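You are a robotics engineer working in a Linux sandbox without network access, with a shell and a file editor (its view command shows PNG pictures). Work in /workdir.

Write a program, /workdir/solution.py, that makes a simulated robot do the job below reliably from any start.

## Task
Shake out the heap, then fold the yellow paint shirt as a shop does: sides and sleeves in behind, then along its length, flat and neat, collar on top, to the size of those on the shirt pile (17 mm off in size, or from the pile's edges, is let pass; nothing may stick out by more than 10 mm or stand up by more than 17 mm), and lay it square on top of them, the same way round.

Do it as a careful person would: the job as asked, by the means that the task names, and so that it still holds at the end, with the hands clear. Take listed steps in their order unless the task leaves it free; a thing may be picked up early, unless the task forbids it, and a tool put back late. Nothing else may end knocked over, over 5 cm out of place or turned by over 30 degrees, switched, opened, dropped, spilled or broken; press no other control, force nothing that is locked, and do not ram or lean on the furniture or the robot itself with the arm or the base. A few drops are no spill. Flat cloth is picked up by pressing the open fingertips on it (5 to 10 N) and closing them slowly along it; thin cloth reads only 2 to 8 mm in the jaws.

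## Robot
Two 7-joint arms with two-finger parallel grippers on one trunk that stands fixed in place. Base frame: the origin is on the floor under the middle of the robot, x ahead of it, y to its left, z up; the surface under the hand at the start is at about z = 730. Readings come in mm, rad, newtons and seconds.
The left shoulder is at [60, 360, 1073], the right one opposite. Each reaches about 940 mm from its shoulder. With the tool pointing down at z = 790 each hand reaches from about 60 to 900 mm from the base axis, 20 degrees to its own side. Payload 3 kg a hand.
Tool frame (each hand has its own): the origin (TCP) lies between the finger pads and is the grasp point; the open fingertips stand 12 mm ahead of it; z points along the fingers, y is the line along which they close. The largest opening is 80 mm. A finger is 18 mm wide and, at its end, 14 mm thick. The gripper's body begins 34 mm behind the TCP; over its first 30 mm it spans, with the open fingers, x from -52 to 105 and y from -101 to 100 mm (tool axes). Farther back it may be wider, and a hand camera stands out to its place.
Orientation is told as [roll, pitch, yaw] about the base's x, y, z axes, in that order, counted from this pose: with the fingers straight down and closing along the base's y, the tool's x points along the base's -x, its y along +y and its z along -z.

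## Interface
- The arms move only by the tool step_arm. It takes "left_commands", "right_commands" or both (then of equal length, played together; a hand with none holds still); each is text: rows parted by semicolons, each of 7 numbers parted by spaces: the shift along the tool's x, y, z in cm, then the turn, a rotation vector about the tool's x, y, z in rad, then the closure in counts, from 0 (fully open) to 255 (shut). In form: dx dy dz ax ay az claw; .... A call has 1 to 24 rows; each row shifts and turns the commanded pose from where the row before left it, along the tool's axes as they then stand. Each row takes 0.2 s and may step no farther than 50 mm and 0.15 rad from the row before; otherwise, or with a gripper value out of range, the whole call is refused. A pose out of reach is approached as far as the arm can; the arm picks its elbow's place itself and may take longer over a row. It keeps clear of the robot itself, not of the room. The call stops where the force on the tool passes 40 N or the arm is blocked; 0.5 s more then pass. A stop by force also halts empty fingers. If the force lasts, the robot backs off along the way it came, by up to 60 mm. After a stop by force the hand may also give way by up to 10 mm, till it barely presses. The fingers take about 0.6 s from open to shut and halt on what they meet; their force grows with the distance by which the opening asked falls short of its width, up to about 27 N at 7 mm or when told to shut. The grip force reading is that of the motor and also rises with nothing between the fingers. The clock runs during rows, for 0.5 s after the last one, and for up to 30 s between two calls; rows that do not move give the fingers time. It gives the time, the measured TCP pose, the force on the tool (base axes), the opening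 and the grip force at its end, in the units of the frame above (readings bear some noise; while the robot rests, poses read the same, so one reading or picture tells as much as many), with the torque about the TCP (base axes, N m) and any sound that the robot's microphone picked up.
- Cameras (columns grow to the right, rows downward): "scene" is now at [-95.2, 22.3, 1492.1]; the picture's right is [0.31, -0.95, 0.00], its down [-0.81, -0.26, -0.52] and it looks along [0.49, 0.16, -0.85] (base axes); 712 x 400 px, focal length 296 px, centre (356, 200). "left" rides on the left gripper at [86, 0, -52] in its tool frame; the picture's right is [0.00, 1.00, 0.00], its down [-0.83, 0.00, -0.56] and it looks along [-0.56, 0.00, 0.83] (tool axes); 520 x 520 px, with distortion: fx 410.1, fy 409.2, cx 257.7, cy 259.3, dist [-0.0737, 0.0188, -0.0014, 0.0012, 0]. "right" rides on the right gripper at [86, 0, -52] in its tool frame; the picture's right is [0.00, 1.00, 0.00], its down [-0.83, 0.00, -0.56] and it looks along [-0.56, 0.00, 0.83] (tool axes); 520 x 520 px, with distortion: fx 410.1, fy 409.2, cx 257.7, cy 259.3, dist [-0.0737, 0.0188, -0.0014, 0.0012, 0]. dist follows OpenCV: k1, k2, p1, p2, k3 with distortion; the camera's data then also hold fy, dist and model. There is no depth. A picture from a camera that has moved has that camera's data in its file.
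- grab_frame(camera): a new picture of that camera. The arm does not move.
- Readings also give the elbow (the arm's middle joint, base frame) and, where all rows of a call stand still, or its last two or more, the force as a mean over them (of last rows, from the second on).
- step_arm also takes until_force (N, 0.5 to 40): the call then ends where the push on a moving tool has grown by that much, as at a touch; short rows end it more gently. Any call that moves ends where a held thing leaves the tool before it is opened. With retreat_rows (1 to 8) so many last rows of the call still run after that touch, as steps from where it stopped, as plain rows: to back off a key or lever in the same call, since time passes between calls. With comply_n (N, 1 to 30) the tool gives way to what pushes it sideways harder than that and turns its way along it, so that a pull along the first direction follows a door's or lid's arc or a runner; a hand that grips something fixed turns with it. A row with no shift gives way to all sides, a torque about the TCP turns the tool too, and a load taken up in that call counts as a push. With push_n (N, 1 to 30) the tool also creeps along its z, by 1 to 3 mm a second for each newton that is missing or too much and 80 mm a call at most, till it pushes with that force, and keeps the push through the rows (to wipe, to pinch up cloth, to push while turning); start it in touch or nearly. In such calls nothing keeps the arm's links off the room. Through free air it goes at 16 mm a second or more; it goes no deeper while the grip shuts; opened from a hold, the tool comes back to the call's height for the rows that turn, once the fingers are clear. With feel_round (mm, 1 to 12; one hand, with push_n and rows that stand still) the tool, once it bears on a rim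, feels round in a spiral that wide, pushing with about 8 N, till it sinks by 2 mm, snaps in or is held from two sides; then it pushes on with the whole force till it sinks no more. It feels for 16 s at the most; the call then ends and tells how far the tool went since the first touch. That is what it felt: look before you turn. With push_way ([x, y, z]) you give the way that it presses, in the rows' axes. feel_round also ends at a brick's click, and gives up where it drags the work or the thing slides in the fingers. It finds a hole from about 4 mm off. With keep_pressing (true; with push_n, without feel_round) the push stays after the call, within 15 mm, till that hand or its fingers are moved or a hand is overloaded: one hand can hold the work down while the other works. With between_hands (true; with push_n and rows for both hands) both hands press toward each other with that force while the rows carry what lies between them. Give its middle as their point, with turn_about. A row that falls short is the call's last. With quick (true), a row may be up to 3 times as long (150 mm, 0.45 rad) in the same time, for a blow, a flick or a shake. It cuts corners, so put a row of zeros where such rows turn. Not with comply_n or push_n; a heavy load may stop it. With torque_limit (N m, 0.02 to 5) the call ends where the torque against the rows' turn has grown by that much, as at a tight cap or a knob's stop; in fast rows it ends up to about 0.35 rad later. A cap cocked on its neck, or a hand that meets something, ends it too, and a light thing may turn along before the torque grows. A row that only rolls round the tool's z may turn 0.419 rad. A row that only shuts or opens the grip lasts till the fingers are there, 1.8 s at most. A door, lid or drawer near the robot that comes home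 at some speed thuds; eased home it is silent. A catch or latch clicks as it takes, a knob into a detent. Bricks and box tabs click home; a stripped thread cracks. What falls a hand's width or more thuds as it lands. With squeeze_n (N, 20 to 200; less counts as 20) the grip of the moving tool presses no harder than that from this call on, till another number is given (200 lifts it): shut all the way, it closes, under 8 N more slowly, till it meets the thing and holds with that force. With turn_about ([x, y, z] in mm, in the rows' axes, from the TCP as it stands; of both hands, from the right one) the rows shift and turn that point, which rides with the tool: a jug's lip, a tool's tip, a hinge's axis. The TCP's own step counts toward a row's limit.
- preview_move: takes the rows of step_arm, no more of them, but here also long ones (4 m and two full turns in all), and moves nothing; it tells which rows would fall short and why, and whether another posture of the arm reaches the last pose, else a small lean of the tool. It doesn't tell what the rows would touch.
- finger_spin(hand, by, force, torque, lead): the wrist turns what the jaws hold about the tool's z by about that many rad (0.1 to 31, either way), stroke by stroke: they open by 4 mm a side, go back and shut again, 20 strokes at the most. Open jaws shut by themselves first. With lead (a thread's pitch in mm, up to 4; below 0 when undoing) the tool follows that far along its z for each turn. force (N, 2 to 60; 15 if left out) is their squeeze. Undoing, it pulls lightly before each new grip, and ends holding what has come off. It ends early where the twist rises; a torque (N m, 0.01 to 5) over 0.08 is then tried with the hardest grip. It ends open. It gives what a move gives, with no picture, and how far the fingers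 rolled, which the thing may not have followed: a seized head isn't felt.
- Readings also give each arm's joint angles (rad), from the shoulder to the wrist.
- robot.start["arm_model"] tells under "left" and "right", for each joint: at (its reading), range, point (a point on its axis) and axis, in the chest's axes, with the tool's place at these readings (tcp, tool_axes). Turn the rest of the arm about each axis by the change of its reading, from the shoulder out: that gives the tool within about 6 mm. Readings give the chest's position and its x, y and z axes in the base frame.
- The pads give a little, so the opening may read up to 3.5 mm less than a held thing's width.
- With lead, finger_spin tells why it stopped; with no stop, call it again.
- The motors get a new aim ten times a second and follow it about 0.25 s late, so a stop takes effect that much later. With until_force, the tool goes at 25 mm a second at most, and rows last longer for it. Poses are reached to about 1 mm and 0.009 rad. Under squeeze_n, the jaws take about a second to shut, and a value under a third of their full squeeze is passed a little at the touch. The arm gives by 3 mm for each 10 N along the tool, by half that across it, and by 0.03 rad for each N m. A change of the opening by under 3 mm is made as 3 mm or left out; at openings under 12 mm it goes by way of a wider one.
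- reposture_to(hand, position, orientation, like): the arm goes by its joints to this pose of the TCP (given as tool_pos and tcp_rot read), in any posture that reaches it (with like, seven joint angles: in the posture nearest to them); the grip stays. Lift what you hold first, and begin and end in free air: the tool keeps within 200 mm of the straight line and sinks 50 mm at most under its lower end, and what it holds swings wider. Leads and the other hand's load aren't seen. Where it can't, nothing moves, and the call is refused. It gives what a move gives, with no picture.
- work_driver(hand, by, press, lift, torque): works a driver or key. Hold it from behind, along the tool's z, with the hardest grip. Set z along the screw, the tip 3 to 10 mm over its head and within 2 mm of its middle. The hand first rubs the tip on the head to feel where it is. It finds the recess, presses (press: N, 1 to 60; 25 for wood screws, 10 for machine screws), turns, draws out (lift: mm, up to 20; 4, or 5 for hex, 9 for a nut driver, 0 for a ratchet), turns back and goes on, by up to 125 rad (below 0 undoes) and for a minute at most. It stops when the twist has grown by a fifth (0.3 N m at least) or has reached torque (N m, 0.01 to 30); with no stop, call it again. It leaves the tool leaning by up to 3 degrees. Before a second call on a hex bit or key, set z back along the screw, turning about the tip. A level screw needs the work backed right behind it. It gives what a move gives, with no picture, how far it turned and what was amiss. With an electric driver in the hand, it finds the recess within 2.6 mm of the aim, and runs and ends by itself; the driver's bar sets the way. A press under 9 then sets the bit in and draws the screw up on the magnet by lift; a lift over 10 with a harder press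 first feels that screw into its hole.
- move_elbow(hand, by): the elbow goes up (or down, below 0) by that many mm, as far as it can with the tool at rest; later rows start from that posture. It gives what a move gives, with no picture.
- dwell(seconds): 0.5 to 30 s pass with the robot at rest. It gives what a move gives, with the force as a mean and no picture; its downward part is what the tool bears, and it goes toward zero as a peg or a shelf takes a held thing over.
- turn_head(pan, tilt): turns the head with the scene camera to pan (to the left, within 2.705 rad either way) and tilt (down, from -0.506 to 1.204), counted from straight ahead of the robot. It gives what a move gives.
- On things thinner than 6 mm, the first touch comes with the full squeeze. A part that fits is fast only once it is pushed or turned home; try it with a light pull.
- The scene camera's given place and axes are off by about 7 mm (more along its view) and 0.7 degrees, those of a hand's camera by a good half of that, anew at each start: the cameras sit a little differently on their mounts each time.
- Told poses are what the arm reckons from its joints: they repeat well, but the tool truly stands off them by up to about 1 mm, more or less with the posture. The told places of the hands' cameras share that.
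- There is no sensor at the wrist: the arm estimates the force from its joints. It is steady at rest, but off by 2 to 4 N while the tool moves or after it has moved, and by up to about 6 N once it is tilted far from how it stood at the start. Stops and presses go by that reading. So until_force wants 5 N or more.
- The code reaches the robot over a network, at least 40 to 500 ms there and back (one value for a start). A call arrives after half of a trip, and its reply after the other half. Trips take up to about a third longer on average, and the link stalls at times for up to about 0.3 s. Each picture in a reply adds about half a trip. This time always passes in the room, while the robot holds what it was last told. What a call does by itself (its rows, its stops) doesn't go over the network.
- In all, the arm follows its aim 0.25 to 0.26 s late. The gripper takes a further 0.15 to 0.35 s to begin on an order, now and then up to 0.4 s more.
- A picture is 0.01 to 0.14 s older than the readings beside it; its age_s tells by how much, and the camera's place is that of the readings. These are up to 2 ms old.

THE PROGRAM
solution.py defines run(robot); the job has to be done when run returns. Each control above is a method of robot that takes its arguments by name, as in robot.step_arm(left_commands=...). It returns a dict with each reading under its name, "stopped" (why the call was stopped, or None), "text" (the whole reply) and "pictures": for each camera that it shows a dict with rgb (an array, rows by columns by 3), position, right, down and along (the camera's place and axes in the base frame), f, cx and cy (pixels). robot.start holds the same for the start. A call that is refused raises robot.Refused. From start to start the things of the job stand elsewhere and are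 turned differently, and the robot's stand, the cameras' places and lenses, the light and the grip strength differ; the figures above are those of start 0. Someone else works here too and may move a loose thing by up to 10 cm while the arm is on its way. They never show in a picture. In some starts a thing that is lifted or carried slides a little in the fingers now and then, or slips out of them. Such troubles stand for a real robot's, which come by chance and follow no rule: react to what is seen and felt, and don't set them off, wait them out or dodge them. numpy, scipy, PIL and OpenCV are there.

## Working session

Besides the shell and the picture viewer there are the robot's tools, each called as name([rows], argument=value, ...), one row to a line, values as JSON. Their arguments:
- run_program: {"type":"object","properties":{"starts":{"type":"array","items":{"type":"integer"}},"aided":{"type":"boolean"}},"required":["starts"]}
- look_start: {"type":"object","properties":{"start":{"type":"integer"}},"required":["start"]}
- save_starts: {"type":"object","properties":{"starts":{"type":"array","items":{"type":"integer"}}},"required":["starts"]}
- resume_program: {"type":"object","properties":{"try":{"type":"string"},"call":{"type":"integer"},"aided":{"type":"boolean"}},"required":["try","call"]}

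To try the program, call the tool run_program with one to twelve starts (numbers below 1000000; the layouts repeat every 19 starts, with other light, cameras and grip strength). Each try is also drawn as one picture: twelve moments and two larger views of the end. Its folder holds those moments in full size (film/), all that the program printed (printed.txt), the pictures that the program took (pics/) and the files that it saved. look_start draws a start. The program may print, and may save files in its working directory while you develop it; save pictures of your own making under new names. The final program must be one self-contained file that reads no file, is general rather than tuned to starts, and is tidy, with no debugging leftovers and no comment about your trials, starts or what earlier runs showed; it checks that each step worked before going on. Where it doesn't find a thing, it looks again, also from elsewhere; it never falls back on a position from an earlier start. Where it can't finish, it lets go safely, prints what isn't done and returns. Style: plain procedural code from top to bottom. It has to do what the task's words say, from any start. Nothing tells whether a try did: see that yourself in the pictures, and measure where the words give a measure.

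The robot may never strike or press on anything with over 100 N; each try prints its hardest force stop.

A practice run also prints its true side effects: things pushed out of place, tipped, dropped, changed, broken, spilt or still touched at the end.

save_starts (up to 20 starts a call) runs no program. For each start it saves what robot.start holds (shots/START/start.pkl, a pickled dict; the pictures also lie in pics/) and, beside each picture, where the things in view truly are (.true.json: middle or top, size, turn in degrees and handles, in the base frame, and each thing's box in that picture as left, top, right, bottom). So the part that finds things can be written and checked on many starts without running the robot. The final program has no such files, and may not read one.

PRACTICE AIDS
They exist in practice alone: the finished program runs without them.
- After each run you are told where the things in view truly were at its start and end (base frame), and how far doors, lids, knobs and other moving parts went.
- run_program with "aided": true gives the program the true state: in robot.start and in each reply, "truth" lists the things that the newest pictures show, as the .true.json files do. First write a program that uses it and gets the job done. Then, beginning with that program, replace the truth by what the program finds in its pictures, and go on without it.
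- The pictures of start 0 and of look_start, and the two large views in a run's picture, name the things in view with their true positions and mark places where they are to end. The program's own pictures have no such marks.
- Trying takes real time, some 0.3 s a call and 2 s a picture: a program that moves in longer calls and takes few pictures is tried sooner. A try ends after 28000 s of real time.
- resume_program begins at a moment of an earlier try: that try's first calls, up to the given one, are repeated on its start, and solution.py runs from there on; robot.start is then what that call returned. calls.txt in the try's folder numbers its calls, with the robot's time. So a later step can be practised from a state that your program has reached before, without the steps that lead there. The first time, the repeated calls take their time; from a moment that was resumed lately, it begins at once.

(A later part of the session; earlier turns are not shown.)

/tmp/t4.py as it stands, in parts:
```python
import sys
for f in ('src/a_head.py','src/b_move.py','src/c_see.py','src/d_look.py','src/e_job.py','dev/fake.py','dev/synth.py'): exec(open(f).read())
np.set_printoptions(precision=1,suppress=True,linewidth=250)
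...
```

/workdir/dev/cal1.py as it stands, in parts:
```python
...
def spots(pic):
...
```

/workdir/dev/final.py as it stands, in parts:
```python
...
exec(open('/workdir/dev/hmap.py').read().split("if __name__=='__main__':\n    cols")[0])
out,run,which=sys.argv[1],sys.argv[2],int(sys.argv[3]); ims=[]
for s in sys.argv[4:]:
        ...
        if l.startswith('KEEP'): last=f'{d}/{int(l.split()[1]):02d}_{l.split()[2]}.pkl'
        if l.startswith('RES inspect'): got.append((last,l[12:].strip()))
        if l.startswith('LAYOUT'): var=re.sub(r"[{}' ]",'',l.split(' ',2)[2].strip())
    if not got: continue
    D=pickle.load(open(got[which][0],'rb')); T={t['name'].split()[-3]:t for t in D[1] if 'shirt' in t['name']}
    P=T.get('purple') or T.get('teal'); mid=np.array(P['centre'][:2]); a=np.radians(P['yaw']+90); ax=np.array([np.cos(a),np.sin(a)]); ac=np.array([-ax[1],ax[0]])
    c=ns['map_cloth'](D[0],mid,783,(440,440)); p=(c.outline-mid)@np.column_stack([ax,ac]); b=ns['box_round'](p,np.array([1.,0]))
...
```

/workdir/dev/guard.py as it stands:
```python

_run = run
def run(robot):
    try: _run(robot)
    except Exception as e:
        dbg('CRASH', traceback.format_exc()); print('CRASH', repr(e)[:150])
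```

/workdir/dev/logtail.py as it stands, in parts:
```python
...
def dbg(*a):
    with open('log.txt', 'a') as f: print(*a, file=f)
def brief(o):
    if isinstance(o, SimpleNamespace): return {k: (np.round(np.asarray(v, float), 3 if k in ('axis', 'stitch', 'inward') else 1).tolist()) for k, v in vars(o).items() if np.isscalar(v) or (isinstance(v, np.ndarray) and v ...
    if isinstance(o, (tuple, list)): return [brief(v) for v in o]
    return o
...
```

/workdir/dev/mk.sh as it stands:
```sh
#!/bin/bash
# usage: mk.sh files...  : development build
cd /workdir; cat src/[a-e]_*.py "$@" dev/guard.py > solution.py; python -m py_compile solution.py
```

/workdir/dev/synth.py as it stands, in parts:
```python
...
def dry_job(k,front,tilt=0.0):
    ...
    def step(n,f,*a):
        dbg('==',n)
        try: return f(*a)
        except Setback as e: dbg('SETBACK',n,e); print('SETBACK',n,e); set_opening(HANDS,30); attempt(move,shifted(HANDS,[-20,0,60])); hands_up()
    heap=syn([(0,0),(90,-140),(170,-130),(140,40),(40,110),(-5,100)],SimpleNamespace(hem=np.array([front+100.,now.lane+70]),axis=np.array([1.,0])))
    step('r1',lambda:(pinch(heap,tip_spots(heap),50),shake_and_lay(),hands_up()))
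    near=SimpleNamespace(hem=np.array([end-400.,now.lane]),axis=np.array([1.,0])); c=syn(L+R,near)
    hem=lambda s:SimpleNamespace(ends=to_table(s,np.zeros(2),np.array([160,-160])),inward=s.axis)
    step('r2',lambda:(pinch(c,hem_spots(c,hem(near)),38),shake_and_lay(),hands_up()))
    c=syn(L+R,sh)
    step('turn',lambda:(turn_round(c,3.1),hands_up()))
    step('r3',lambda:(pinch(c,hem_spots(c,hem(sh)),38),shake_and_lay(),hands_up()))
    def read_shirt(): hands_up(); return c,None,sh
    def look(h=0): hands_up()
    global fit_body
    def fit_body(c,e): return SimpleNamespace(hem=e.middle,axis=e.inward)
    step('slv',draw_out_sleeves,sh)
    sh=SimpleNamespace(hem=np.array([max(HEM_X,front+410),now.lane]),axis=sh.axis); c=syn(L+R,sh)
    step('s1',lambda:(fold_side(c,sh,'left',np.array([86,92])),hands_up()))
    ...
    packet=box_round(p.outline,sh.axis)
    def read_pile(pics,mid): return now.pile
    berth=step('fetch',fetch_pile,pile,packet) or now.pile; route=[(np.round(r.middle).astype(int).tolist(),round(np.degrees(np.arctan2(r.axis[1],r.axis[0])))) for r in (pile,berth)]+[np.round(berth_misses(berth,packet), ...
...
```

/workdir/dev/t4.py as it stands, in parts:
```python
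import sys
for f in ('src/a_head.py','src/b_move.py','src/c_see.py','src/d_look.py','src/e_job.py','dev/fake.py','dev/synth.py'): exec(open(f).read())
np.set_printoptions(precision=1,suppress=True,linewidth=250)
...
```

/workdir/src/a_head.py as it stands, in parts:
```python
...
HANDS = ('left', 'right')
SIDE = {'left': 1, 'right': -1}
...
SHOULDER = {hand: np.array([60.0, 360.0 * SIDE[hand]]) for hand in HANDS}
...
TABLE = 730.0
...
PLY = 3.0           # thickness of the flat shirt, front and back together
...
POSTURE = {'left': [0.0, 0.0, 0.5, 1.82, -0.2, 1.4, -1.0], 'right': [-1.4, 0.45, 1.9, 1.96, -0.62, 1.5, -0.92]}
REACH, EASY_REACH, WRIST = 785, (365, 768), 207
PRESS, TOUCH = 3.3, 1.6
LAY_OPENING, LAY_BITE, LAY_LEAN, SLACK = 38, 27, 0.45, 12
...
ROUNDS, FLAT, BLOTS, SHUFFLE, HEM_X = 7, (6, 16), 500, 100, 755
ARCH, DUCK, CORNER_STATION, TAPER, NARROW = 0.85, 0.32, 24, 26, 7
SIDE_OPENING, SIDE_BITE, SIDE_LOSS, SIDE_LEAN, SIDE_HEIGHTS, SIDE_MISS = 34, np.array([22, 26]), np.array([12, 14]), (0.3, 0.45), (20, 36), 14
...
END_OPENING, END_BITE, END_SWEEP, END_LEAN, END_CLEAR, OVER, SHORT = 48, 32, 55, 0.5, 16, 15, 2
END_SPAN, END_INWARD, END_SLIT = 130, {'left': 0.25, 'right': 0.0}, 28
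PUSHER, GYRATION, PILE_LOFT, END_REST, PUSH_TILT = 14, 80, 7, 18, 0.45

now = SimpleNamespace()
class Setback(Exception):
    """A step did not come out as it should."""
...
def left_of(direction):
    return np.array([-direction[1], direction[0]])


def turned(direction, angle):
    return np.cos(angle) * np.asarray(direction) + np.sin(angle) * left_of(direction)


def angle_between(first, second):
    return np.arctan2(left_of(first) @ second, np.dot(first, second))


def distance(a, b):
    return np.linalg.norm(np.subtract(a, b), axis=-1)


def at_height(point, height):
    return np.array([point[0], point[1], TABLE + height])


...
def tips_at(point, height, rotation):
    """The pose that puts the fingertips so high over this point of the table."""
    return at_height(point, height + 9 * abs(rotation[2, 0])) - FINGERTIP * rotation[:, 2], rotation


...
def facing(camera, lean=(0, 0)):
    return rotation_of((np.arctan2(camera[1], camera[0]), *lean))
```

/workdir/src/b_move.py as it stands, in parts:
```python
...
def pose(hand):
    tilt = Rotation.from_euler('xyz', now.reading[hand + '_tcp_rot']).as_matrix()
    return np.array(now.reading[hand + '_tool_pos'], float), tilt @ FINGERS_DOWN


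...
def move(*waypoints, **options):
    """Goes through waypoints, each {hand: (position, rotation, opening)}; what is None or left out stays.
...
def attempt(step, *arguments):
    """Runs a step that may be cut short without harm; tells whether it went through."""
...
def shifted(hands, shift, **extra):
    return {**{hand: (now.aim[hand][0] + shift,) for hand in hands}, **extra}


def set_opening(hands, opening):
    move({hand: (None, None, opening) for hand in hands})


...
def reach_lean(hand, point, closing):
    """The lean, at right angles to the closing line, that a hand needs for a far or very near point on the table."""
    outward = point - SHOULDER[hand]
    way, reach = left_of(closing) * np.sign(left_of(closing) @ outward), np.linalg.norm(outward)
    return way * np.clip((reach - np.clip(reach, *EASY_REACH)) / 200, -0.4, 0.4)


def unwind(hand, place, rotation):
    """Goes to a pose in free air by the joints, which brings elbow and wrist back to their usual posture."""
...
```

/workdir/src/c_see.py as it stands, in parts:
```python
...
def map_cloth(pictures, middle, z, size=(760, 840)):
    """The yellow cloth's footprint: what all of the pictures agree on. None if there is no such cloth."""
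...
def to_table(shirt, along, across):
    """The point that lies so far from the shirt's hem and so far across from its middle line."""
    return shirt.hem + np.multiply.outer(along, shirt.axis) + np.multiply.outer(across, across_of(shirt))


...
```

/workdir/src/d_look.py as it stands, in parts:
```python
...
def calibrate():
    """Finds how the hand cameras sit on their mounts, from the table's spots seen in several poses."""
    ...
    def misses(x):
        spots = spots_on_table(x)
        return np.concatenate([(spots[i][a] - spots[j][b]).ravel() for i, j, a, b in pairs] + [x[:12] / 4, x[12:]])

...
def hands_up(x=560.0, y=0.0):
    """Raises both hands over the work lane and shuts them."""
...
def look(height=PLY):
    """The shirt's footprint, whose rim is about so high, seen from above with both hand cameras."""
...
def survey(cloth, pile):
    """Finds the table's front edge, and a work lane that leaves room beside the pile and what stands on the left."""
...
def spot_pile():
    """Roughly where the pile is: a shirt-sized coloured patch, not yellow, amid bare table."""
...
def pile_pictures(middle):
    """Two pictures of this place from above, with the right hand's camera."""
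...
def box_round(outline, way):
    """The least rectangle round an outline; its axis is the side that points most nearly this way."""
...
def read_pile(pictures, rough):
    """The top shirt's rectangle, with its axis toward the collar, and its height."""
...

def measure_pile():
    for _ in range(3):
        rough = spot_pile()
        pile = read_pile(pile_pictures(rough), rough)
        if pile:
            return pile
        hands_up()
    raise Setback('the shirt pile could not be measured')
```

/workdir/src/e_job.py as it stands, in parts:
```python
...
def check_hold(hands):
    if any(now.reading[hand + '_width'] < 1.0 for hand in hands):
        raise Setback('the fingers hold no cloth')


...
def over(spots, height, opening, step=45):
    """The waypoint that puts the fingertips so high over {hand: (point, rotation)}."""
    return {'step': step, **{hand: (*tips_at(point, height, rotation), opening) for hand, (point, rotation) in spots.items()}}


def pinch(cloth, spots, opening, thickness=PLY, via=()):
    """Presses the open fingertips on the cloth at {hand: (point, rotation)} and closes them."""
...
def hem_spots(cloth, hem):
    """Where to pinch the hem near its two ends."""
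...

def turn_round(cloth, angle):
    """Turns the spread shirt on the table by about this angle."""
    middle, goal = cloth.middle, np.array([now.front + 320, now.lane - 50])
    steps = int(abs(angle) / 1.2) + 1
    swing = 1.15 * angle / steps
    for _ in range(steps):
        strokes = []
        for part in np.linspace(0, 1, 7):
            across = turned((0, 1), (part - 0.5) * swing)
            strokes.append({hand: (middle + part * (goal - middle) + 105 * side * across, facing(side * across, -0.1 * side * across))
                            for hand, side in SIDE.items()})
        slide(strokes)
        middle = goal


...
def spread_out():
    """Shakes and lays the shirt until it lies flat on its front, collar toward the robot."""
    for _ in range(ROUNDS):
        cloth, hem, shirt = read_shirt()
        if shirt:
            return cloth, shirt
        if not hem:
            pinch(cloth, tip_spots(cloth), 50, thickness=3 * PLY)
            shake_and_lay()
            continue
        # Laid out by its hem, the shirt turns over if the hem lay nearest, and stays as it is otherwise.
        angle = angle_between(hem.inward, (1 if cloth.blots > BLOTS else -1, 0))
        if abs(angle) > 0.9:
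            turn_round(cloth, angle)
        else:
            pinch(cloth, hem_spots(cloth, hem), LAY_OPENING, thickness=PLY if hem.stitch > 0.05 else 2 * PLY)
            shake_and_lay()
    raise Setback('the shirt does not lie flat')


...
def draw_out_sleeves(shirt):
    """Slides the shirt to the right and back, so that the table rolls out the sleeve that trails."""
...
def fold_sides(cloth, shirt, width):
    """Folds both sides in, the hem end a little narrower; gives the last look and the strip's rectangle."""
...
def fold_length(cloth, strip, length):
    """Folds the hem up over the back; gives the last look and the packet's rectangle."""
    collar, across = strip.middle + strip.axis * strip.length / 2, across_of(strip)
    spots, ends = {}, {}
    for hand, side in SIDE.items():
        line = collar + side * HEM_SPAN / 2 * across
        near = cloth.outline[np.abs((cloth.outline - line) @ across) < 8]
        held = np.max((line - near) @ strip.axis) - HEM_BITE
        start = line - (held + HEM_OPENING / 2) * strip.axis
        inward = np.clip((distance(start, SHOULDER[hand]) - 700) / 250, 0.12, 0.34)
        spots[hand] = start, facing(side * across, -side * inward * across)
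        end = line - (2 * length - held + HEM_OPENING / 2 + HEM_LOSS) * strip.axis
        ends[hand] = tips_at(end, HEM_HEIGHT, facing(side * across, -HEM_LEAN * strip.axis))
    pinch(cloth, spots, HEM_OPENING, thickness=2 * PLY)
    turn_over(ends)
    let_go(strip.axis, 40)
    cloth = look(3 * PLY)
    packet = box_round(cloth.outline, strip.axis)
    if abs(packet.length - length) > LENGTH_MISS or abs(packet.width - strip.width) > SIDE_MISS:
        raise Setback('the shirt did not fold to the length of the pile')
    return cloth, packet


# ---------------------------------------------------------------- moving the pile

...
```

View /tmp/s.png

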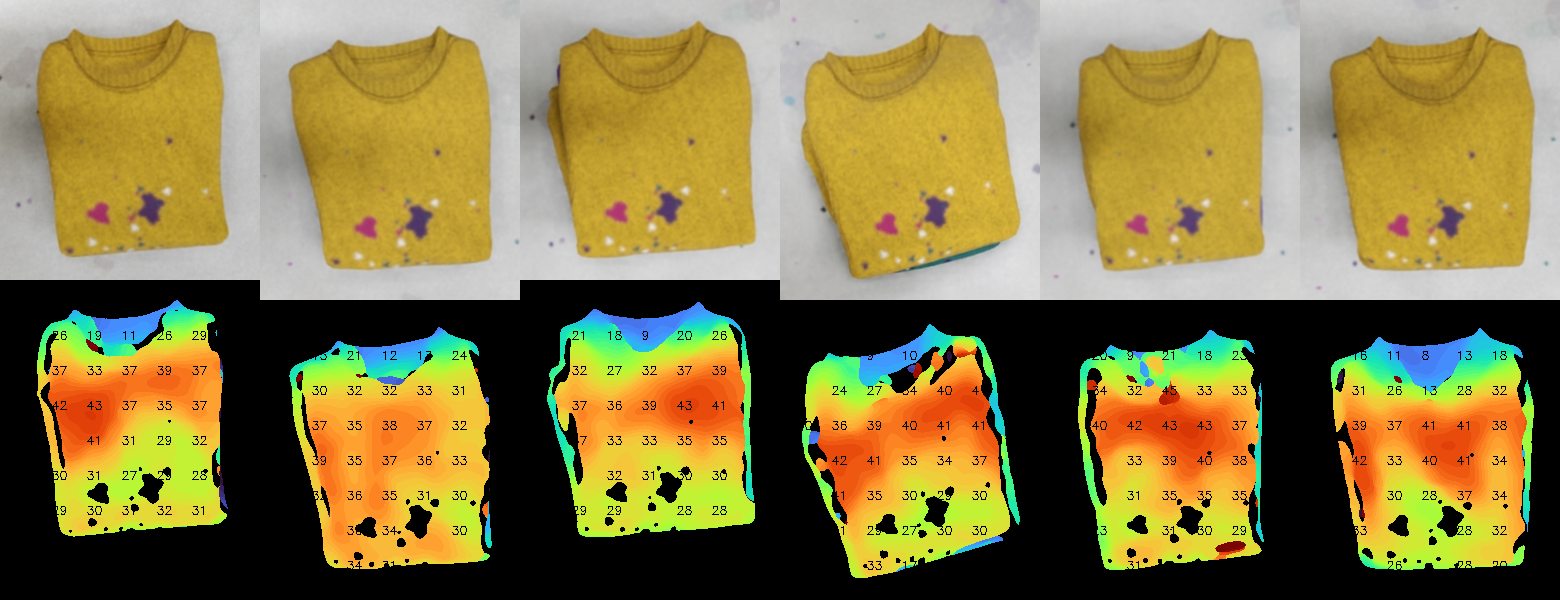

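View /tmp/a.png

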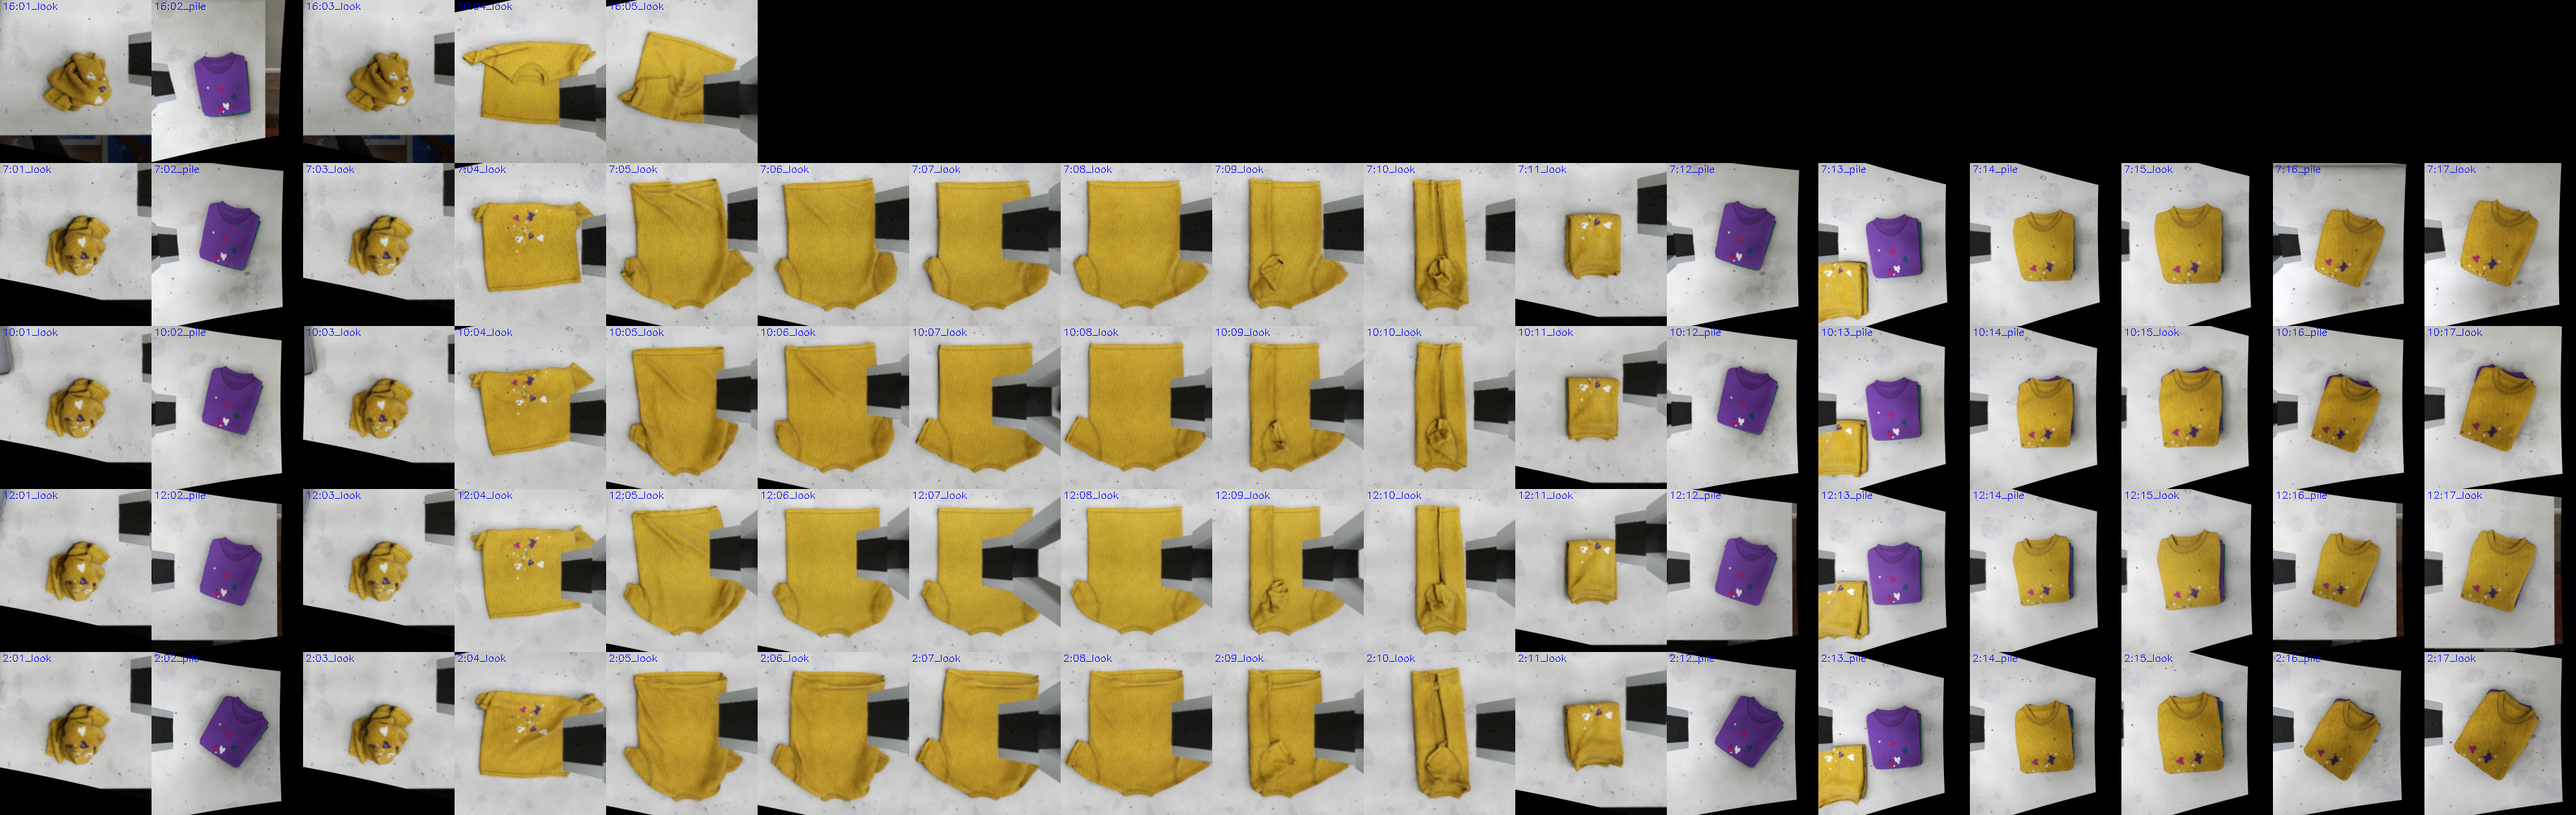

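```bash
cd /workdir && python - <<'E'
import glob,ast,numpy as np,re
for run in ('017','023'):
  for d in sorted(glob.glob(f'runs/{run}_*')):
    T=None; out=[]
    for l in open(d+'/log.txt'):
        if l.startswith('TRUTH'): T=[t for t in ast.literal_eval(l[6:]) if 'purple' in t['name']]
        if l.startswith('RES read_pile') and T and 'None' not in l:
            r=ast.literal_eval(l[14:]); P=T[0]; a=np.radians(P['yaw']+90); ax=np.array([np.cos(a),np.sin(a)]); e=(np.array(r['middle'])-P['centre'][:2])@np.column_stack([ax,[-ax[1],ax[0]]])
            out.append(f"{e[0]:5.1f}{e[1]:5.1f} {np.degrees(np.arctan2(r['axis'][1],r['axis'][0])-a):4.1f}d {r['length']:.0f}x{r['width']:.0f} h{r['height']:.0f}")
    print(d[5:],' | '.join(out))
E
```

```text
017_start38  -1.6  0.6 -0.3d 220x180 h34 |  -1.1  0.2  0.6d 220x179 h35 |  -1.3  1.2  0.7d 218x180 h36
017_start39  -1.4 -2.0  1.5d 222x180 h34 |  -1.2 -1.6  1.5d 222x180 h35 |  -0.6  0.5  0.1d 219x181 h36
017_start40  -1.4  1.5 -0.2d 218x179 h36 |  -1.0  0.9  0.3d 219x179 h36 |  -0.6  0.2  1.5d 219x180 h36
017_start41  -2.2 -2.5 -0.1d 222x182 h33 |  -2.3 -3.3  1.4d 222x179 h36 |  -1.8 -0.8  0.6d 220x181 h36
017_start42  -0.5 -0.3  1.1d 223x181 h32 |  -0.8  0.3  1.1d 221x180 h35 |  -0.8  1.8  0.4d 220x181 h36
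017_start44  -0.1  0.1  0.4d 220x180 h35 |   0.1 -0.5  0.8d 221x180 h35 |  -0.9  0.7  0.4d 220x181 h36
017_start46  -1.1 -2.3  1.3d 220x179 h36 |  -0.5 -1.3  0.3d 221x181 h34 |  -0.5 -0.5  0.4d 220x181 h35
017_start47   0.4 -1.8  0.7d 221x181 h32 |   0.3 -1.5  0.7d 220x179 h36 |   0.1  1.6  0.7d 220x181 h34
017_start49  -2.4 -1.6 -0.2d 221x181 h35
017_start50  -2.1 -2.5  1.2d 222x180 h34 |  -2.4 -2.0  1.0d 220x180 h35 |  -3.2 -0.4  0.6d 220x181 h35
017_start53  -2.3  1.2 -0.4d 221x182 h33
017_start55  -1.5 -2.6  0.3d 222x181 h34 |  -1.3 -2.7  0.5d 222x182 h34
023_start1  -0.4 -0.5  1.0d 220x180 h34 |  -0.6 -1.0  1.8d 220x180 h34 |  -0.8  1.6  0.6d 219x180 h36
023_start10  -3.2  0.6  0.1d 220x180 h35 |  -3.2  1.0 -0.1d 220x180 h36 |  -2.3  1.2 -0.1d 218x180 h37
023_start12  -0.5 -0.3  0.9d 220x180 h35 |  -0.6  0.3  0.7d 219x180 h36 |  -1.2 -0.0  0.6d 220x181 h36
023_start15  -2.7  0.5 -0.2d 220x181 h35 |  -2.9  0.4 -0.4d 220x180 h35 |  -1.9  1.8 -0.1d 220x181 h35
023_start16  -2.2  0.2  0.5d 218x179 h36
023_start17   0.3 -1.3  0.3d 220x181 h35 |   0.2 -0.9  0.1d 220x180 h36 |   0.6  1.5 -0.1d 221x182 h34
023_start2   0.9 -0.6  1.0d 221x180 h35 |   0.6 -0.1  0.8d 221x180 h36 |  -0.6 -0.0  0.3d 220x181 h36
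023_start4  -2.3 -1.8  0.5d 221x184 h32 |  -2.0 -3.7  0.4d 222x182 h30 |  -2.3 -1.1 -0.1d 220x182 h33
023_start6  -2.4 -0.9  1.1d 222x180 h34 |  -2.2 -1.2  1.2d 222x180 h34 |  -2.8  0.4  0.2d 220x181 h37
023_start7   1.4 -0.5  0.8d 222x182 h32 |   1.1  0.2  0.3d 221x181 h34 |   0.4 -0.0  0.4d 220x182 h36
023_start8  -0.9 -2.3  1.8d 221x179 h35 |  -1.2 -1.9  1.5d 221x179 h36 |  -1.1 -1.1  0.5d 221x182 h35
023_start9  -0.2  1.0  0.7d 221x182 h34 |  -0.0  1.1  0.7d 221x182 h34 |  -1.2  1.9  0.1d 218x180 h37
```

```bash
cd /workdir && cp -r src src_023 && python - <<'E'
s=open('src/e_job.py').read()
a=s.index("# ---------------------------------------------------------------- moving the pile")
s=s[:a]+'''def fold_shirt():
    """Shakes out and folds the shirt; gives the packet's rectangle."""
    cloth, shirt = draw_out_sleeves(spread_out())
    cloth, strip = fold_sides(cloth, shirt, now.pile.width - NARROW)
    return fold_length(cloth, strip, now.pile.length - SHORT)


# ---------------------------------------------------------------- moving the pile

def along_arc(pile, run, bend):
    """The pile after it has slid so far to its left (to its right below 0), turning by so much for each mm."""
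    swing = abs(run) * bend
    chord = run * np.sinc(swing / 2 / np.pi) * turned(left_of(pile.axis), swing / 2)
    return SimpleNamespace(**{**vars(pile), 'middle': pile.middle + chord, 'axis': turned(pile.axis, swing)})


def push_point(pile, run, bend, gap=0.0):
    """Where the fingertips bear on the pile's side to drive it along such an arc."""
    ahead = np.sign(run) * left_of(pile.axis)
    return pile.middle - ahead * (pile.width / 2 + PUSHER + gap) - bend * GYRATION ** 2 * left_of(ahead)


def push_tilt(run):
    """On the way back the pushing hand leans clear of the shirt on top."""
    return PUSH_TILT if run < 0 else 0.0


def overreach(hand, pile, run, bend):
    """The forward lean that this hand needs to push the pile."""
    wrist = push_point(pile, run, bend) + np.sin(push_tilt(run)) * WRIST * left_of(pile.axis)
    return max(distance(wrist, SHOULDER[hand]) - REACH + 45 * push_tilt(run), 0) / (0.8 * WRIST)


def plan_route(pile, side, misses):
    """Two arcs (run, bend) toward this side that keep the right hand within reach and the misses of the end small."""
    def arcs(x):
        return [(side * x[0], x[1] / 1e4), (side * x[2], x[3] / 1e4)]

    def cost(x):
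        place, strain = pile, []
        for run, bend in arcs(x):
            strain += [overreach('right', along_arc(place, part * run, bend), run, bend) - 0.15 for part in (0, 0.5, 1)]
            place = along_arc(place, run, bend)
        return [*misses(place), *np.maximum(strain, 0) / 0.025, *(x / [500, 100, 500, 100])]

    fits = [least_squares(cost, [run, bend, run, -bend], bounds=([1, -70] * 2, [400, 70] * 2))
            for run in (100, 200) for bend in (-45, -15, 15, 45)]
    return arcs(min(fits, key=lambda fit: fit.cost).x)


def push_pile(hand, arcs):
    """Pushes the pile along the arcs with the open fingertips, low against the bottom shirt."""
    def behind(place, run, bend, gap=0.0, rise=0.0, step=8):
        lean, across = min(overreach(hand, place, run, bend), 0.25), left_of(place.axis)
        rotation = facing(SIDE[hand] * across, lean * place.axis - push_tilt(run) * across)
        return {'step': step, hand: (*tips_at(push_point(place, run, bend, gap), 4 + 35 * lean + rise, rotation), opening)}

    opening = 80 if overreach(hand, now.pile, *arcs[0]) < 0.08 else 56
    move(behind(now.pile, *arcs[0], 20, 130, 45), behind(now.pile, *arcs[0], 20, 25, 45))
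    now.home = now.home or now.pile
    for run, bend in arcs:
        places = [along_arc(now.pile, part * run, bend) for part in np.linspace(0, 1, int(abs(run) / 15) + 2)]
        move(behind(now.pile, run, bend, 14, step=15))
        for _ in range(3):
            through = attempt(move, *[behind(place, run, bend) for place in places])
            places = places[np.argmin([distance(push_point(place, run, bend), pose(hand)[0][:2]) for place in places]):]
            now.pile = places[-1 if through else 0]
            if through:
                break
        move(behind(now.pile, run, bend, 14, step=15))
    move(behind(now.pile, *arcs[-1], 22, 130, 45))


def berth_misses(pile, packet):
    """How badly a place suits the pile: both hands must reach all over it, and it must leave the packet free."""
    across = left_of(pile.axis)
    extent = sum(np.abs(box.axis) * box.length + np.abs(left_of(box.axis)) * box.width for box in (pile, packet)) / 2
    gaps = (pile.middle - packet.middle) * [1, -1] - extent
    overs = [distance(pile.middle + 128 * pile.axis + 65 * across, SHOULDER['left']) - 870,
             465 - distance(pile.middle - 82 * pile.axis - 65 * across, SHOULDER['right']),
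             distance(pile.middle + 195 * across, SHOULDER['right']) - 795,
             np.min([55, 22] - gaps)]
    return [*np.maximum(overs, 0) / 8, pile.axis[1] / 0.2]


def home_misses(pile):
    return [*(pile.middle - now.home.middle) / 5, angle_between(pile.axis, now.home.axis) / 0.06]


def park(hand):
    unwind(hand, at_height((480, 20 + 260 * SIDE[hand] if hand == 'left' else -400), 400), facing((0, SIDE[hand])))


def fetch_pile(packet):
    """Slides the pile to where both hands reach it, and measures it there."""
    park('left')
    for pushes in range(4):
        now.pile = measure_pile(now.pile.middle)
        if np.max(np.abs(berth_misses(now.pile, packet))) < 2.5:
            return
        if pushes < 3:
            push_pile('right', plan_route(now.pile, 1, lambda place: berth_misses(place, packet)))
    raise Setback('the pile did not follow the push')


def track_pile():
    """Measures the pile anew, by the yellow shirt where that covers it."""
    park('left')
    pictures = pile_pictures(now.pile.middle)
    cloth = map_on_pile(pictures)
    if cloth and distance(cloth.middle, now.pile.middle) < 120:
        box = box_round(cloth.outline, now.pile.axis)
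        now.pile = SimpleNamespace(**{**vars(now.pile), 'middle': box.middle, 'axis': box.axis})
    else:
        now.pile = read_pile(pictures, now.pile.middle) or measure_pile()


def return_pile():
    """Slides the pile back to where it stood; the left hand begins where the right one doesn't reach."""
    for _ in range(4):
        track_pile()
        if distance(now.pile.middle, now.home.middle) < 35 and now.pile.axis @ now.home.axis > np.cos(0.4):
            return
        if overreach('right', now.pile, -1, 0) > 0 and now.pile.middle[1] > -180:
            park('right')
            push_pile('left', [(-HANDOVER, 0)])
        else:
            park('right')
            push_pile('right', plan_route(now.pile, -1, home_misses))
    raise Setback('the pile is not back in its place')


# ---------------------------------------------------------------- stacking

def side_by_side(point, axis, lean):
    """Spots for both hands on the packet's fold, whose middle is at this point."""
    across = left_of(axis)
    return {hand: (point + side * END_SPAN / 2 * across, facing(side * across, lean * axis - side * END_INWARD[hand] * across))
            for hand, side in SIDE.items()}


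def pick_up(cloth, packet, base):
    """Takes the packet, which lies so high over the table, by its fold and lifts it until it hangs."""
    outward, hang, up = -packet.axis, packet.length - END_BITE, np.sign(-packet.axis[0])
    fold = packet.middle + outward * (packet.length / 2 - END_BITE + END_OPENING / 2)
    pinch(cloth, side_by_side(fold, up * outward, 0), END_OPENING, thickness=base + 4 * PLY)
    move(*[over(side_by_side(fold - outward * hang * (1 - np.cos(angle)), up * outward, 0.2 * angle), base + 10 + hang * np.sin(angle), 0)
           for angle in np.linspace(0, 1.3, 11)[1:]],
         over(side_by_side(fold - outward * hang * 0.8, up * outward, 0.3), hang + now.pile.height + 45, 0, 25))
    check_hold(HANDS)


def lay_on(length, shift):
    """Lays the hanging packet on the pile, collar end first and front on top, shifted (along, across) by so much."""
    axis, across = now.pile.axis, left_of(now.pile.axis)
    hang, top = length - END_BITE, now.pile.height + PILE_LOFT
    end = now.pile.middle + axis * (END_REST - now.pile.length / 2 + shift[0]) + across * shift[1]
    start = end + axis * (hang + OVER)
    lean = np.clip((distance(start + END_SPAN / 2 * across, SHOULDER['left']) - 820) / 130, END_LEAN, 0.9)
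    move(over(side_by_side(start, axis, lean), top + hang + 35, 0, 30))
    check_hold(HANDS)
    move(over(side_by_side(start, axis, lean), top + hang + 8, 0, 15),
         over(side_by_side(end + 25 * axis, axis, END_LEAN), top + END_CLEAR + 18, 0, 20),
         over(side_by_side(end, axis, END_LEAN), top + END_CLEAR, 0, 12))
    check_hold(HANDS)
    set_opening(HANDS, END_SLIT)
    move(shifted(HANDS, [*(-END_SWEEP * axis), 0], step=12),
         over(side_by_side(end - (END_SWEEP + 10) * axis, axis, -0.1), top + 110, END_SLIT))


def transfer(packet):
    """Turns the packet over from the table onto the pile, unless it lies there already."""
    cloth = look(3 * PLY)
    found = box_round(cloth.outline, packet.axis)
    if distance(found.middle, now.pile.middle) < 100:
        return
    if max(abs(found.length - packet.length), abs(found.width - packet.width)) > 20 or found.axis @ packet.axis < 0.8:
        raise Setback('the folded shirt has come undone')
    pick_up(cloth, found, 0)
    lay_on(found.length + STRETCH, DRIFT)


def map_on_pile(pictures):
    return map_cloth(pictures, now.pile.middle, TABLE + now.pile.height + PILE_LOFT + 10, (440, 440))


def inspect():
    """Looks at the shirt on the pile; gives the look and how far its edges stand out: (collar, left), (fold, right)."""
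    park('left')
    cloth = map_on_pile(pile_pictures(now.pile.middle))
    if not cloth:
        raise Setback('the shirt does not lie on the pile')
    points = (cloth.outline - now.pile.middle) @ np.column_stack([now.pile.axis, left_of(now.pile.axis)])
    return cloth, np.array([points.max(0), -points.min(0)]) - np.array([now.pile.length, now.pile.width]) / 2 - PILE_RIM


def square_up():
    """Lays the shirt anew while it lies askew on the pile, and takes it off again if it is not of the pile's size."""
    shift = np.array(DRIFT)
    for _ in range(2):
        cloth, overhangs = inspect()
        if -EDGE_MISS < overhangs.min() and overhangs.max() < STICK_OUT:
            return
        misfit, offset = np.abs(overhangs.sum(0)).max(), (overhangs[0] - overhangs[1]) / 2
        if misfit < MISFIT and np.abs(offset).max() < 4:
            return
        packet = box_round(cloth.outline, now.pile.axis)
        hands_up()
        pick_up(cloth, packet, now.pile.height + PILE_LOFT)
        if misfit >= MISFIT:
            raise Setback('the folded shirt is not of the size of the pile')
        shift = shift - np.clip(offset, -12, 12) / 2
        lay_on(packet.length, shift)


def pat_flat():
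    """Presses the shirt down at a few places, above all where the sleeves lie."""
    axis, across, top = now.pile.axis, left_of(now.pile.axis), now.pile.height + PILE_LOFT
    rotation = facing(-across, 0.2 * across)
    park('left')
    for along, aside in PATS:
        spot = {'right': (now.pile.middle + along * axis + aside * across, rotation)}
        move({'right': (at_height(now.aim['right'][0], max(now.aim['right'][0][2] - TABLE, top + 62)),)}, over(spot, top + 50, 44))
        move(over(spot, top + 2, 44, 5), until_force=12)
    move(shifted(['right'], [0, 0, 120]))


# ---------------------------------------------------------------- the job

def withdraw():
    """Sets down what the hands hold, lets go of it and raises them."""
    middle = np.mean([now.aim[hand][0] for hand in HANDS], axis=0)
    if any(now.opening[hand] == 0 and now.reading[hand + '_width'] >= 1.0 for hand in HANDS) and middle[2] > TABLE + 160:
        clear = np.array([max(470, now.front + 140), now.lane, middle[2]])
        attempt(move, shifted(HANDS, clear - middle), shifted(HANDS, at_height(clear, 110) - middle, step=25))
    attempt(set_opening, HANDS, 40)
    for hand in HANDS:
        if now.aim[hand][0][2] < TABLE + 200:
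            attempt(move, shifted([hand], -60 * now.aim[hand][1][:, 2] + [0, 0, 30], step=20))
    attempt(hands_up)


def insist(tries, step, *arguments):
    """Runs a step; after a setback the hands withdraw, and it is begun anew."""
    for left in reversed(range(tries)):
        try:
            return step(*arguments)
        except Setback:
            withdraw()
            if not left:
                raise


def get_bearings():
    calibrate()
    cloth = look()
    now.pile = measure_pile()
    survey(cloth, now.pile)


def fold_and_stack():
    packet = insist(3, fold_shirt)
    try:
        insist(2, fetch_pile, packet)
        insist(3, transfer, packet)
        insist(1, square_up)
        insist(2, pat_flat)
    finally:
        if now.home:
            insist(2, return_pile)
            now.home = None


def run(robot):
    now.robot, now.reading, now.mount, now.lane, now.front, now.home = robot, robot.start, {}, -40.0, 300.0, None
    now.aim = {hand: pose(hand) for hand in HANDS}
    now.opening = dict.fromkeys(HANDS, 80)
    try:
        insist(2, get_bearings)
        insist(2, fold_and_stack)
    except Setback as setback:
        print('Not done:', setback)
'''
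s=s.replace("            return cloth, shirt\n        if not hem:","            return shirt\n        if not hem:")
s=s.replace('''    """Folds the hem up over the back; gives the last look and the packet's rectangle."""''','''    """Folds the hem up over the back; gives the packet's rectangle."""''')
s=s.replace('''    cloth = look(3 * PLY)
    packet = box_round(cloth.outline, strip.axis)
''','''    packet = box_round(look(3 * PLY).outline, strip.axis)
''').replace("    return cloth, packet\n\n\ndef fold_shirt","    return packet\n\n\ndef fold_shirt")
open('src/e_job.py','w').write(s)
s=open('src/d_look.py').read()
a=s.index("def measure_pile():")
s=s[:a]+'''def measure_pile(expected=None):
    """Measures the pile; where it isn't at the expected place, the head looks for it."""
    for _ in range(3):
        rough = spot_pile() if expected is None else expected
        pile = read_pile(pile_pictures(rough), rough)
        if pile:
            return pile
        expected = None
        hands_up()
    raise Setback('the shirt pile could not be measured')


'''
open('src/d_look.py','w').write(s)
s=open('src/a_head.py').read()
s=s.replace("0.85, 0.32, 24, 26, 7","0.85, 0.32, 24, 26, 10").replace("14, 80, 7, 18, 0.45","14, 80, 7, 18, 0.65\nHANDOVER, STRETCH, DRIFT, PILE_RIM, EDGE_MISS, STICK_OUT, MISFIT = 170, 12, (0.0, -2.5), 4.5, 16, 12, 22\nPATS = [(30, 66), (30, 33), (30, 0), (30, -33), (30, -66), (-62, -66), (-62, 0), (-62, 66)]")
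open('src/a_head.py','w').write(s)
E
tail -c 300 src/d_look.py | cat -A | tail -4
```

```text
        hands_up()$
    raise Setback('the shirt pile could not be measured')$
$
$
```

```bash
cd /workdir && python - <<'E'
s=open('src/e_job.py').read()
def rep(a,b):
    global s
    assert s.count(a)==1,(a,s.count(a)); s=s.replace(a,b)
rep("rotation = facing(SIDE[hand] * across, lean * place.axis","rotation = facing(-across, lean * place.axis")
rep("    unwind(hand, at_height((480, 20 + 260 * SIDE[hand] if hand == 'left' else -400), 400), facing((0, SIDE[hand])))","    unwind(hand, at_height(PARKING[hand], 400), facing((0, SIDE[hand])))")
rep('''    outward, hang, up = -packet.axis, packet.length - END_BITE, np.sign(-packet.axis[0])
    fold = packet.middle + outward * (packet.length / 2 - END_BITE + END_OPENING / 2)
    pinch(cloth, side_by_side(fold, up * outward, 0), END_OPENING, thickness=base + 4 * PLY)
    move(*[over(side_by_side(fold - outward * hang * (1 - np.cos(angle)), up * outward, 0.2 * angle), base + 10 + hang * np.sin(angle), 0)
           for angle in np.linspace(0, 1.3, 11)[1:]],
         over(side_by_side(fold - outward * hang * 0.8, up * outward, 0.3), hang + now.pile.height + 45, 0, 25))
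''','''    ahead, hang = packet.axis * np.sign(packet.axis[0]), packet.length - END_BITE
    fold = packet.middle - packet.axis * (packet.length / 2 - END_BITE + END_OPENING / 2)
    pinch(cloth, side_by_side(fold, ahead, 0), END_OPENING, thickness=base + 4 * PLY)
    move(*[over(side_by_side(fold + packet.axis * hang * (1 - np.cos(angle)), ahead, 0.2 * angle), base + 10 + hang * np.sin(angle), 0)
           for angle in np.linspace(0, 1.3, 11)[1:]],
         over(side_by_side(fold + packet.axis * hang * 0.8, ahead, 0.3), hang + now.pile.height + 45, 0, 25))
''')
rep('''    for _ in range(4):
        track_pile()
''','''    if not now.home:
        return
    for _ in range(4):
        track_pile()
''')
rep('''        if overreach('right', now.pile, -1, 0) > 0 and now.pile.middle[1] > -180:
            park('right')
            push_pile('left', [(-HANDOVER, 0)])
        else:
            park('right')
''','''        park('right')
        if overreach('right', now.pile, -1, 0) > 0 and now.pile.middle[1] > -180:
            push_pile('left', [(-HANDOVER, 0)])
        else:
''')
rep('''    if not cloth:
        raise Setback('the shirt does not lie on the pile')''','''    if not cloth:
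        raise Setback('the shirt does not lie on the pile')''')
rep('''    return map_cloth(pictures, now.pile.middle, TABLE + now.pile.height + PILE_LOFT + 10, (440, 440))
''','''    """The footprint of the yellow shirt if it lies on the pile, else None."""
    cloth = map_cloth(pictures, now.pile.middle, TABLE + now.pile.height + PILE_LOFT + 10, (440, 440))
    return cloth if cloth and distance(cloth.middle, now.pile.middle) < 110 else None
''')
rep("    if cloth and distance(cloth.middle, now.pile.middle) < 120:\n","    if cloth:\n")
a=s.index("def fold_and_stack():")
s=s[:a]+'''def fold_and_stack():
    insist(2, return_pile)      # in case that an earlier round has left it out of place
    packet = insist(3, fold_shirt)
    insist(2, fetch_pile, packet)
    insist(3, transfer, packet)
    attempt(insist, 1, square_up)
    inspect()


def do_job():
    insist(2, get_bearings)
    insist(2, fold_and_stack)
    pat_flat()
    if not lies_square(inspect()[1]):
        raise Setback('the shirt does not lie square on the pile')


def run(robot):
    now.robot, now.reading, now.mount, now.lane, now.front, now.home = robot, robot.start, {}, -40.0, 300.0, None
    now.aim = {hand: pose(hand) for hand in HANDS}
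    now.opening = dict.fromkeys(HANDS, 80)
    for tries, step in ((1, do_job), (2, return_pile)):
        try:
            insist(tries, step)
        except Setback as setback:
            print('Not done:', setback)
'''
rep('''def square_up():''','''def lies_square(overhangs):
    return -EDGE_MISS < overhangs.min() and overhangs.max() < STICK_OUT


def square_up():''')
rep('''        if -EDGE_MISS < overhangs.min() and overhangs.max() < STICK_OUT:
            return
        misfit, offset = np.abs(overhangs.sum(0)).max(), (overhangs[0] - overhangs[1]) / 2
        if misfit < MISFIT and np.abs(offset).max() < 4:
            return
''','''        misfit, offset = np.abs(overhangs.sum(0)).max(), (overhangs[0] - overhangs[1]) / 2
        if misfit < MISFIT and (lies_square(overhangs) or np.abs(offset).max() < 4):
            return
''')
# reach of the hem pinch
rep('''        if abs(angle) > 0.9:
            turn_round(cloth, angle)
        else:
            pinch(cloth, hem_spots(cloth, hem), LAY_OPENING,''','''        spots = hem_spots(cloth, hem)
        if abs(angle) > 0.9 or not within_reach(spots):
            turn_round(cloth, hem, angle)
        else:
            pinch(cloth, spots, LAY_OPENING,''')
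rep('''def turn_round(cloth, angle):
    """Turns the spread shirt on the table by about this angle."""
    middle, goal = cloth.middle, np.array([now.front + 320, now.lane - 50])
    steps = int(abs(angle) / 1.2) + 1
    swing = 1.15 * angle / steps
    for _ in range(steps):
        strokes = []
''','''def turn_round(cloth, hem, angle):
    """Turns the spread shirt on the table by about this angle, and leaves its hem within easy reach."""
    middle, to_hem = cloth.middle, turned(hem.middle - cloth.middle, angle)
    steps = int(abs(angle) / 1.2) + 1
    swing = angle / steps * (1.15 if steps > 1 else 1.05)
    for step in range(steps):
        goal, strokes = np.array([now.front + 320, now.lane - 50]), []
        if step == steps - 1:
            goal = np.array([np.clip(goal[0], now.front + 90 - to_hem[0], 725 - to_hem[0]), now.lane - 20])
''')
open('src/e_job.py','w').write(s)
s=open('src/b_move.py').read()
rep('''    return way * np.clip((reach - np.clip(reach, *EASY_REACH)) / 200, -0.4, 0.4)
''','''    lever = WRIST * max(way @ outward / reach, 0.6)
    return way * np.clip((reach - np.clip(reach, *EASY_REACH)) / lever, -0.4, 0.4)


def within_reach(spots):
    """Whether each hand reaches its (point on the table, rotation)."""
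    return all(310 < distance(point - WRIST * rotation[:2, 2], SHOULDER[hand]) < REACH for hand, (point, rotation) in spots.items())
''')
open('src/b_move.py','w').write(s)
s=open('src/a_head.py').read()
rep("REACH, EASY_REACH,","PARKING = {'left': (500, 260), 'right': (480, -400)}\nREACH, EASY_REACH,")
open('src/a_head.py','w').write(s)

s=open('dev/synth.py').read()
a=s.index("    def read_pile(pics,mid)")
s=s[:a]+'''    global map_on_pile
    now.pile,now.home=pile,None
    def read_pile(pics,mid): return now.pile
    def map_on_pile(pics): return None
    step('fetch',fetch_pile,packet); berth=now.pile; route=[(np.round(r.middle).astype(int).tolist(),round(np.degrees(np.arctan2(r.axis[1],r.axis[0])))) for r in (pile,berth)]+[np.round(berth_misses(berth,packet),1).tolist()]
    step('pick',lambda:(hands_up(),pick_up(p,packet,0)))
    step('lay',lay_on,230,DRIFT)
    step('insp',lambda:(park('left'),pile_pictures(berth.middle)))
    step('repick',lambda:(hands_up(),pick_up(p,SimpleNamespace(middle=berth.middle,axis=berth.axis,length=230),42),lay_on(230,DRIFT),park('left'),pile_pictures(berth.middle)))
    step('pat',lambda:(pat_flat(),pile_pictures(berth.middle)))
    step('ret',return_pile); route.append([*np.round(now.pile.middle-pile.middle).tolist(),round(np.degrees(angle_between(pile.axis,now.pile.axis)))])
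    return route
'''
rep("turn_round(c,3.1)","turn_round(c,SimpleNamespace(middle=sh.hem),3.1)")
open('dev/synth.py','w').write(s)
E
cat > dev/fk.sh <<'E'
cd /workdir; (PAR=0 python dev/t4.py > /tmp/p0 2>&1 & PAR=1 python dev/t4.py > /tmp/p1 2>&1; wait); cat /tmp/p0 /tmp/p1 | sed 's/slv:G15.  s1:G16.  len:G126//; s/pick:G148  lay:G147//; s/repick:G14.//' | cut -c1-250
E
bash dev/fk.sh
```

```text
0 -50 t321        [([666, -536], 8), ([608, -256], 1), [0.0, 0.0, 0.0, 0.0, 0.1], [-0.0, -0.0, 0]]
2 -50 t325        [([579, -509], -33), ([608, -256], 1), [0.0, 0.0, 0.0, 0.0, 0.1], [-0.0, 0.0, 0]]
4 -50 t317        [([647, -500], 13), ([607, -256], 1), [0.0, 0.0, 0.0, 0.0, 0.1], [-0.0, 0.0, 0]]
6 -50 t345        [([731, -506], 9), ([706, -104], 0), [0.0, 0.0, 0.0, 0.0, 0.0], [-0.0, 0.0, 0]]
8 -50 t347    fetch:G169    insp:G169    pat:G169  ret:G169  [([820, -499], 11), ([743, -84], 12), [0.1, 0.0, 0.0, 0.0, 1.0], [0.0, 0.0, 0]]
10 -50 t318        [([583, -479], 0), ([605, -255], 0), [0.0, 0.0, 0.0, 0.0, -0.0], [0.0, -0.0, 0]]
12 -50 t334        [([465, -575], -18), ([605, -255], 0), [0.0, 0.0, 0.0, 0.0, -0.0], [0.0, -0.0, 0]]
14 -50 t319        [([638, -514], 0), ([608, -256], 1), [0.0, 0.0, 0.0, 0.0, 0.1], [-0.0, 0.0, 0]]
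16 -50 t349        [([740, -593], 8), ([706, -104], 0), [0.0, 0.0, 0.0, 0.0, 0.0], [-0.0, 0.0, 0]]
18 -50 t319        [([620, -492], 0), ([608, -256], 1), [0.0, 0.0, 0.0, 0.0, 0.1], [-0.0, 0.0, 0]]
1 -30 t319  r2:G166        [([656, -439], 31), ([607, -235], 0), [0.0, 0.0, 0.0, 0.0, 0.0], [-0.0, -0.0, 0]]
3 -50 t329        [([726, -529], 34), ([608, -256], 1), [0.0, 0.0, 0.0, 0.0, 0.1], [-0.0, -0.0, 0]]
5 -50 t322        [([544, -453], -10), ([605, -254], 0), [0.0, 0.1, 0.0, 0.0, -0.0], [0.0, -0.0, 0]]
7 -50 t345        [([691, -539], -15), ([706, -104], 0), [0.0, 0.0, 0.0, 0.0, 0.0], [-0.0, 0.0, 0]]
9 -50 t331        [([592, -507], 33), ([601, -252], 0), [0.0, 0.4, 0.0, 0.3, 0.0], [0.0, -0.0, 0]]
11 -30 t314  r2:G166        [([634, -423], 19), ([607, -251], 0), [0.0, 0.0, 0.0, 0.0, 0.0], [-0.0, -0.0, 0]]
13 -50 t320        [([663, -508], 20), ([607, -256], 1), [0.0, 0.0, 0.0, 0.0, 0.0], [-0.0, 0.0, 0]]
15 -50 t349    fetch:G167    insp:G167    pat:G167  ret:G167  [([812, -539], -23), ([745, -82], 12), [0.1, 0.0, 0.1, 0.0, 1.1], [-8.0, -1.0, 15]]
17 -50 t339        [([507, -568], 25), ([605, -255], 0), [0.0, 0.0, 0.0, 0.0, -0.0], [0.0, -0.0, 0]]
```

```bash
cd /workdir && cat > dev/snaps.py <<'E'
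def truth_of(tag):
    for th in now.reading.get('truth', []):
        if 'shirt' in th['name']: dbg('STATE', tag, {k: v for k, v in th.items() if k not in ('box',)})
for _n in ('spread_out', 'draw_out_sleeves', 'fold_side', 'fold_sides', 'fold_length', 'fetch_pile', 'transfer', 'pick_up', 'lay_on', 'inspect', 'square_up', 'pat_flat', 'track_pile', 'return_pile', 'plan_route', 'push_pile', 'withdraw', 'turn_round', 'shake_and_lay'):
    def _w(name=_n, f=globals()[_n]):
        def wrapped(*a, **k):
            dbg('==', name, COUNT[0])
            try: r = f(*a, **k)
            except Setback as e: dbg('SETBACK', name, str(e)[:140]); raise
            dbg('RES', name, r if name == 'plan_route' else r[1].T.ravel() if name == 'inspect' else brief(r[1:] if isinstance(r, tuple) else r)); truth_of(name); return r
        return wrapped
    globals()[_n] = _w()
E
python - <<'E'
s=open('dev/final.py').read()
s=s.replace("out,run,which=sys.argv[1],sys.argv[2],int(sys.argv[3])","out,run=sys.argv[1:3]; name,which={'lay':('inspect',0),'pat':('inspect',-1),'end':('track_pile',-1)}[sys.argv[3]]").replace("l.startswith('RES inspect')","l.startswith('RES '+name)")
s=s.replace("    D=pickle.load(open(got[which][0],'rb')); T={t['name'].split()[-3]:t for t in D[1] if 'shirt' in t['name']}","    D=pickle.load(open(got[which][0],'rb')); T={t['name'].split()[-3]:t for t in D[1] if 'shirt' in t['name']}\n    if 'purple' not in T and 'teal' not in T: print(s,'no pile'); continue")
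open('dev/final.py','w').write(s)
E
dev/mk.sh dev/logtail.py dev/snaps.py
```

```text
(no output)
```

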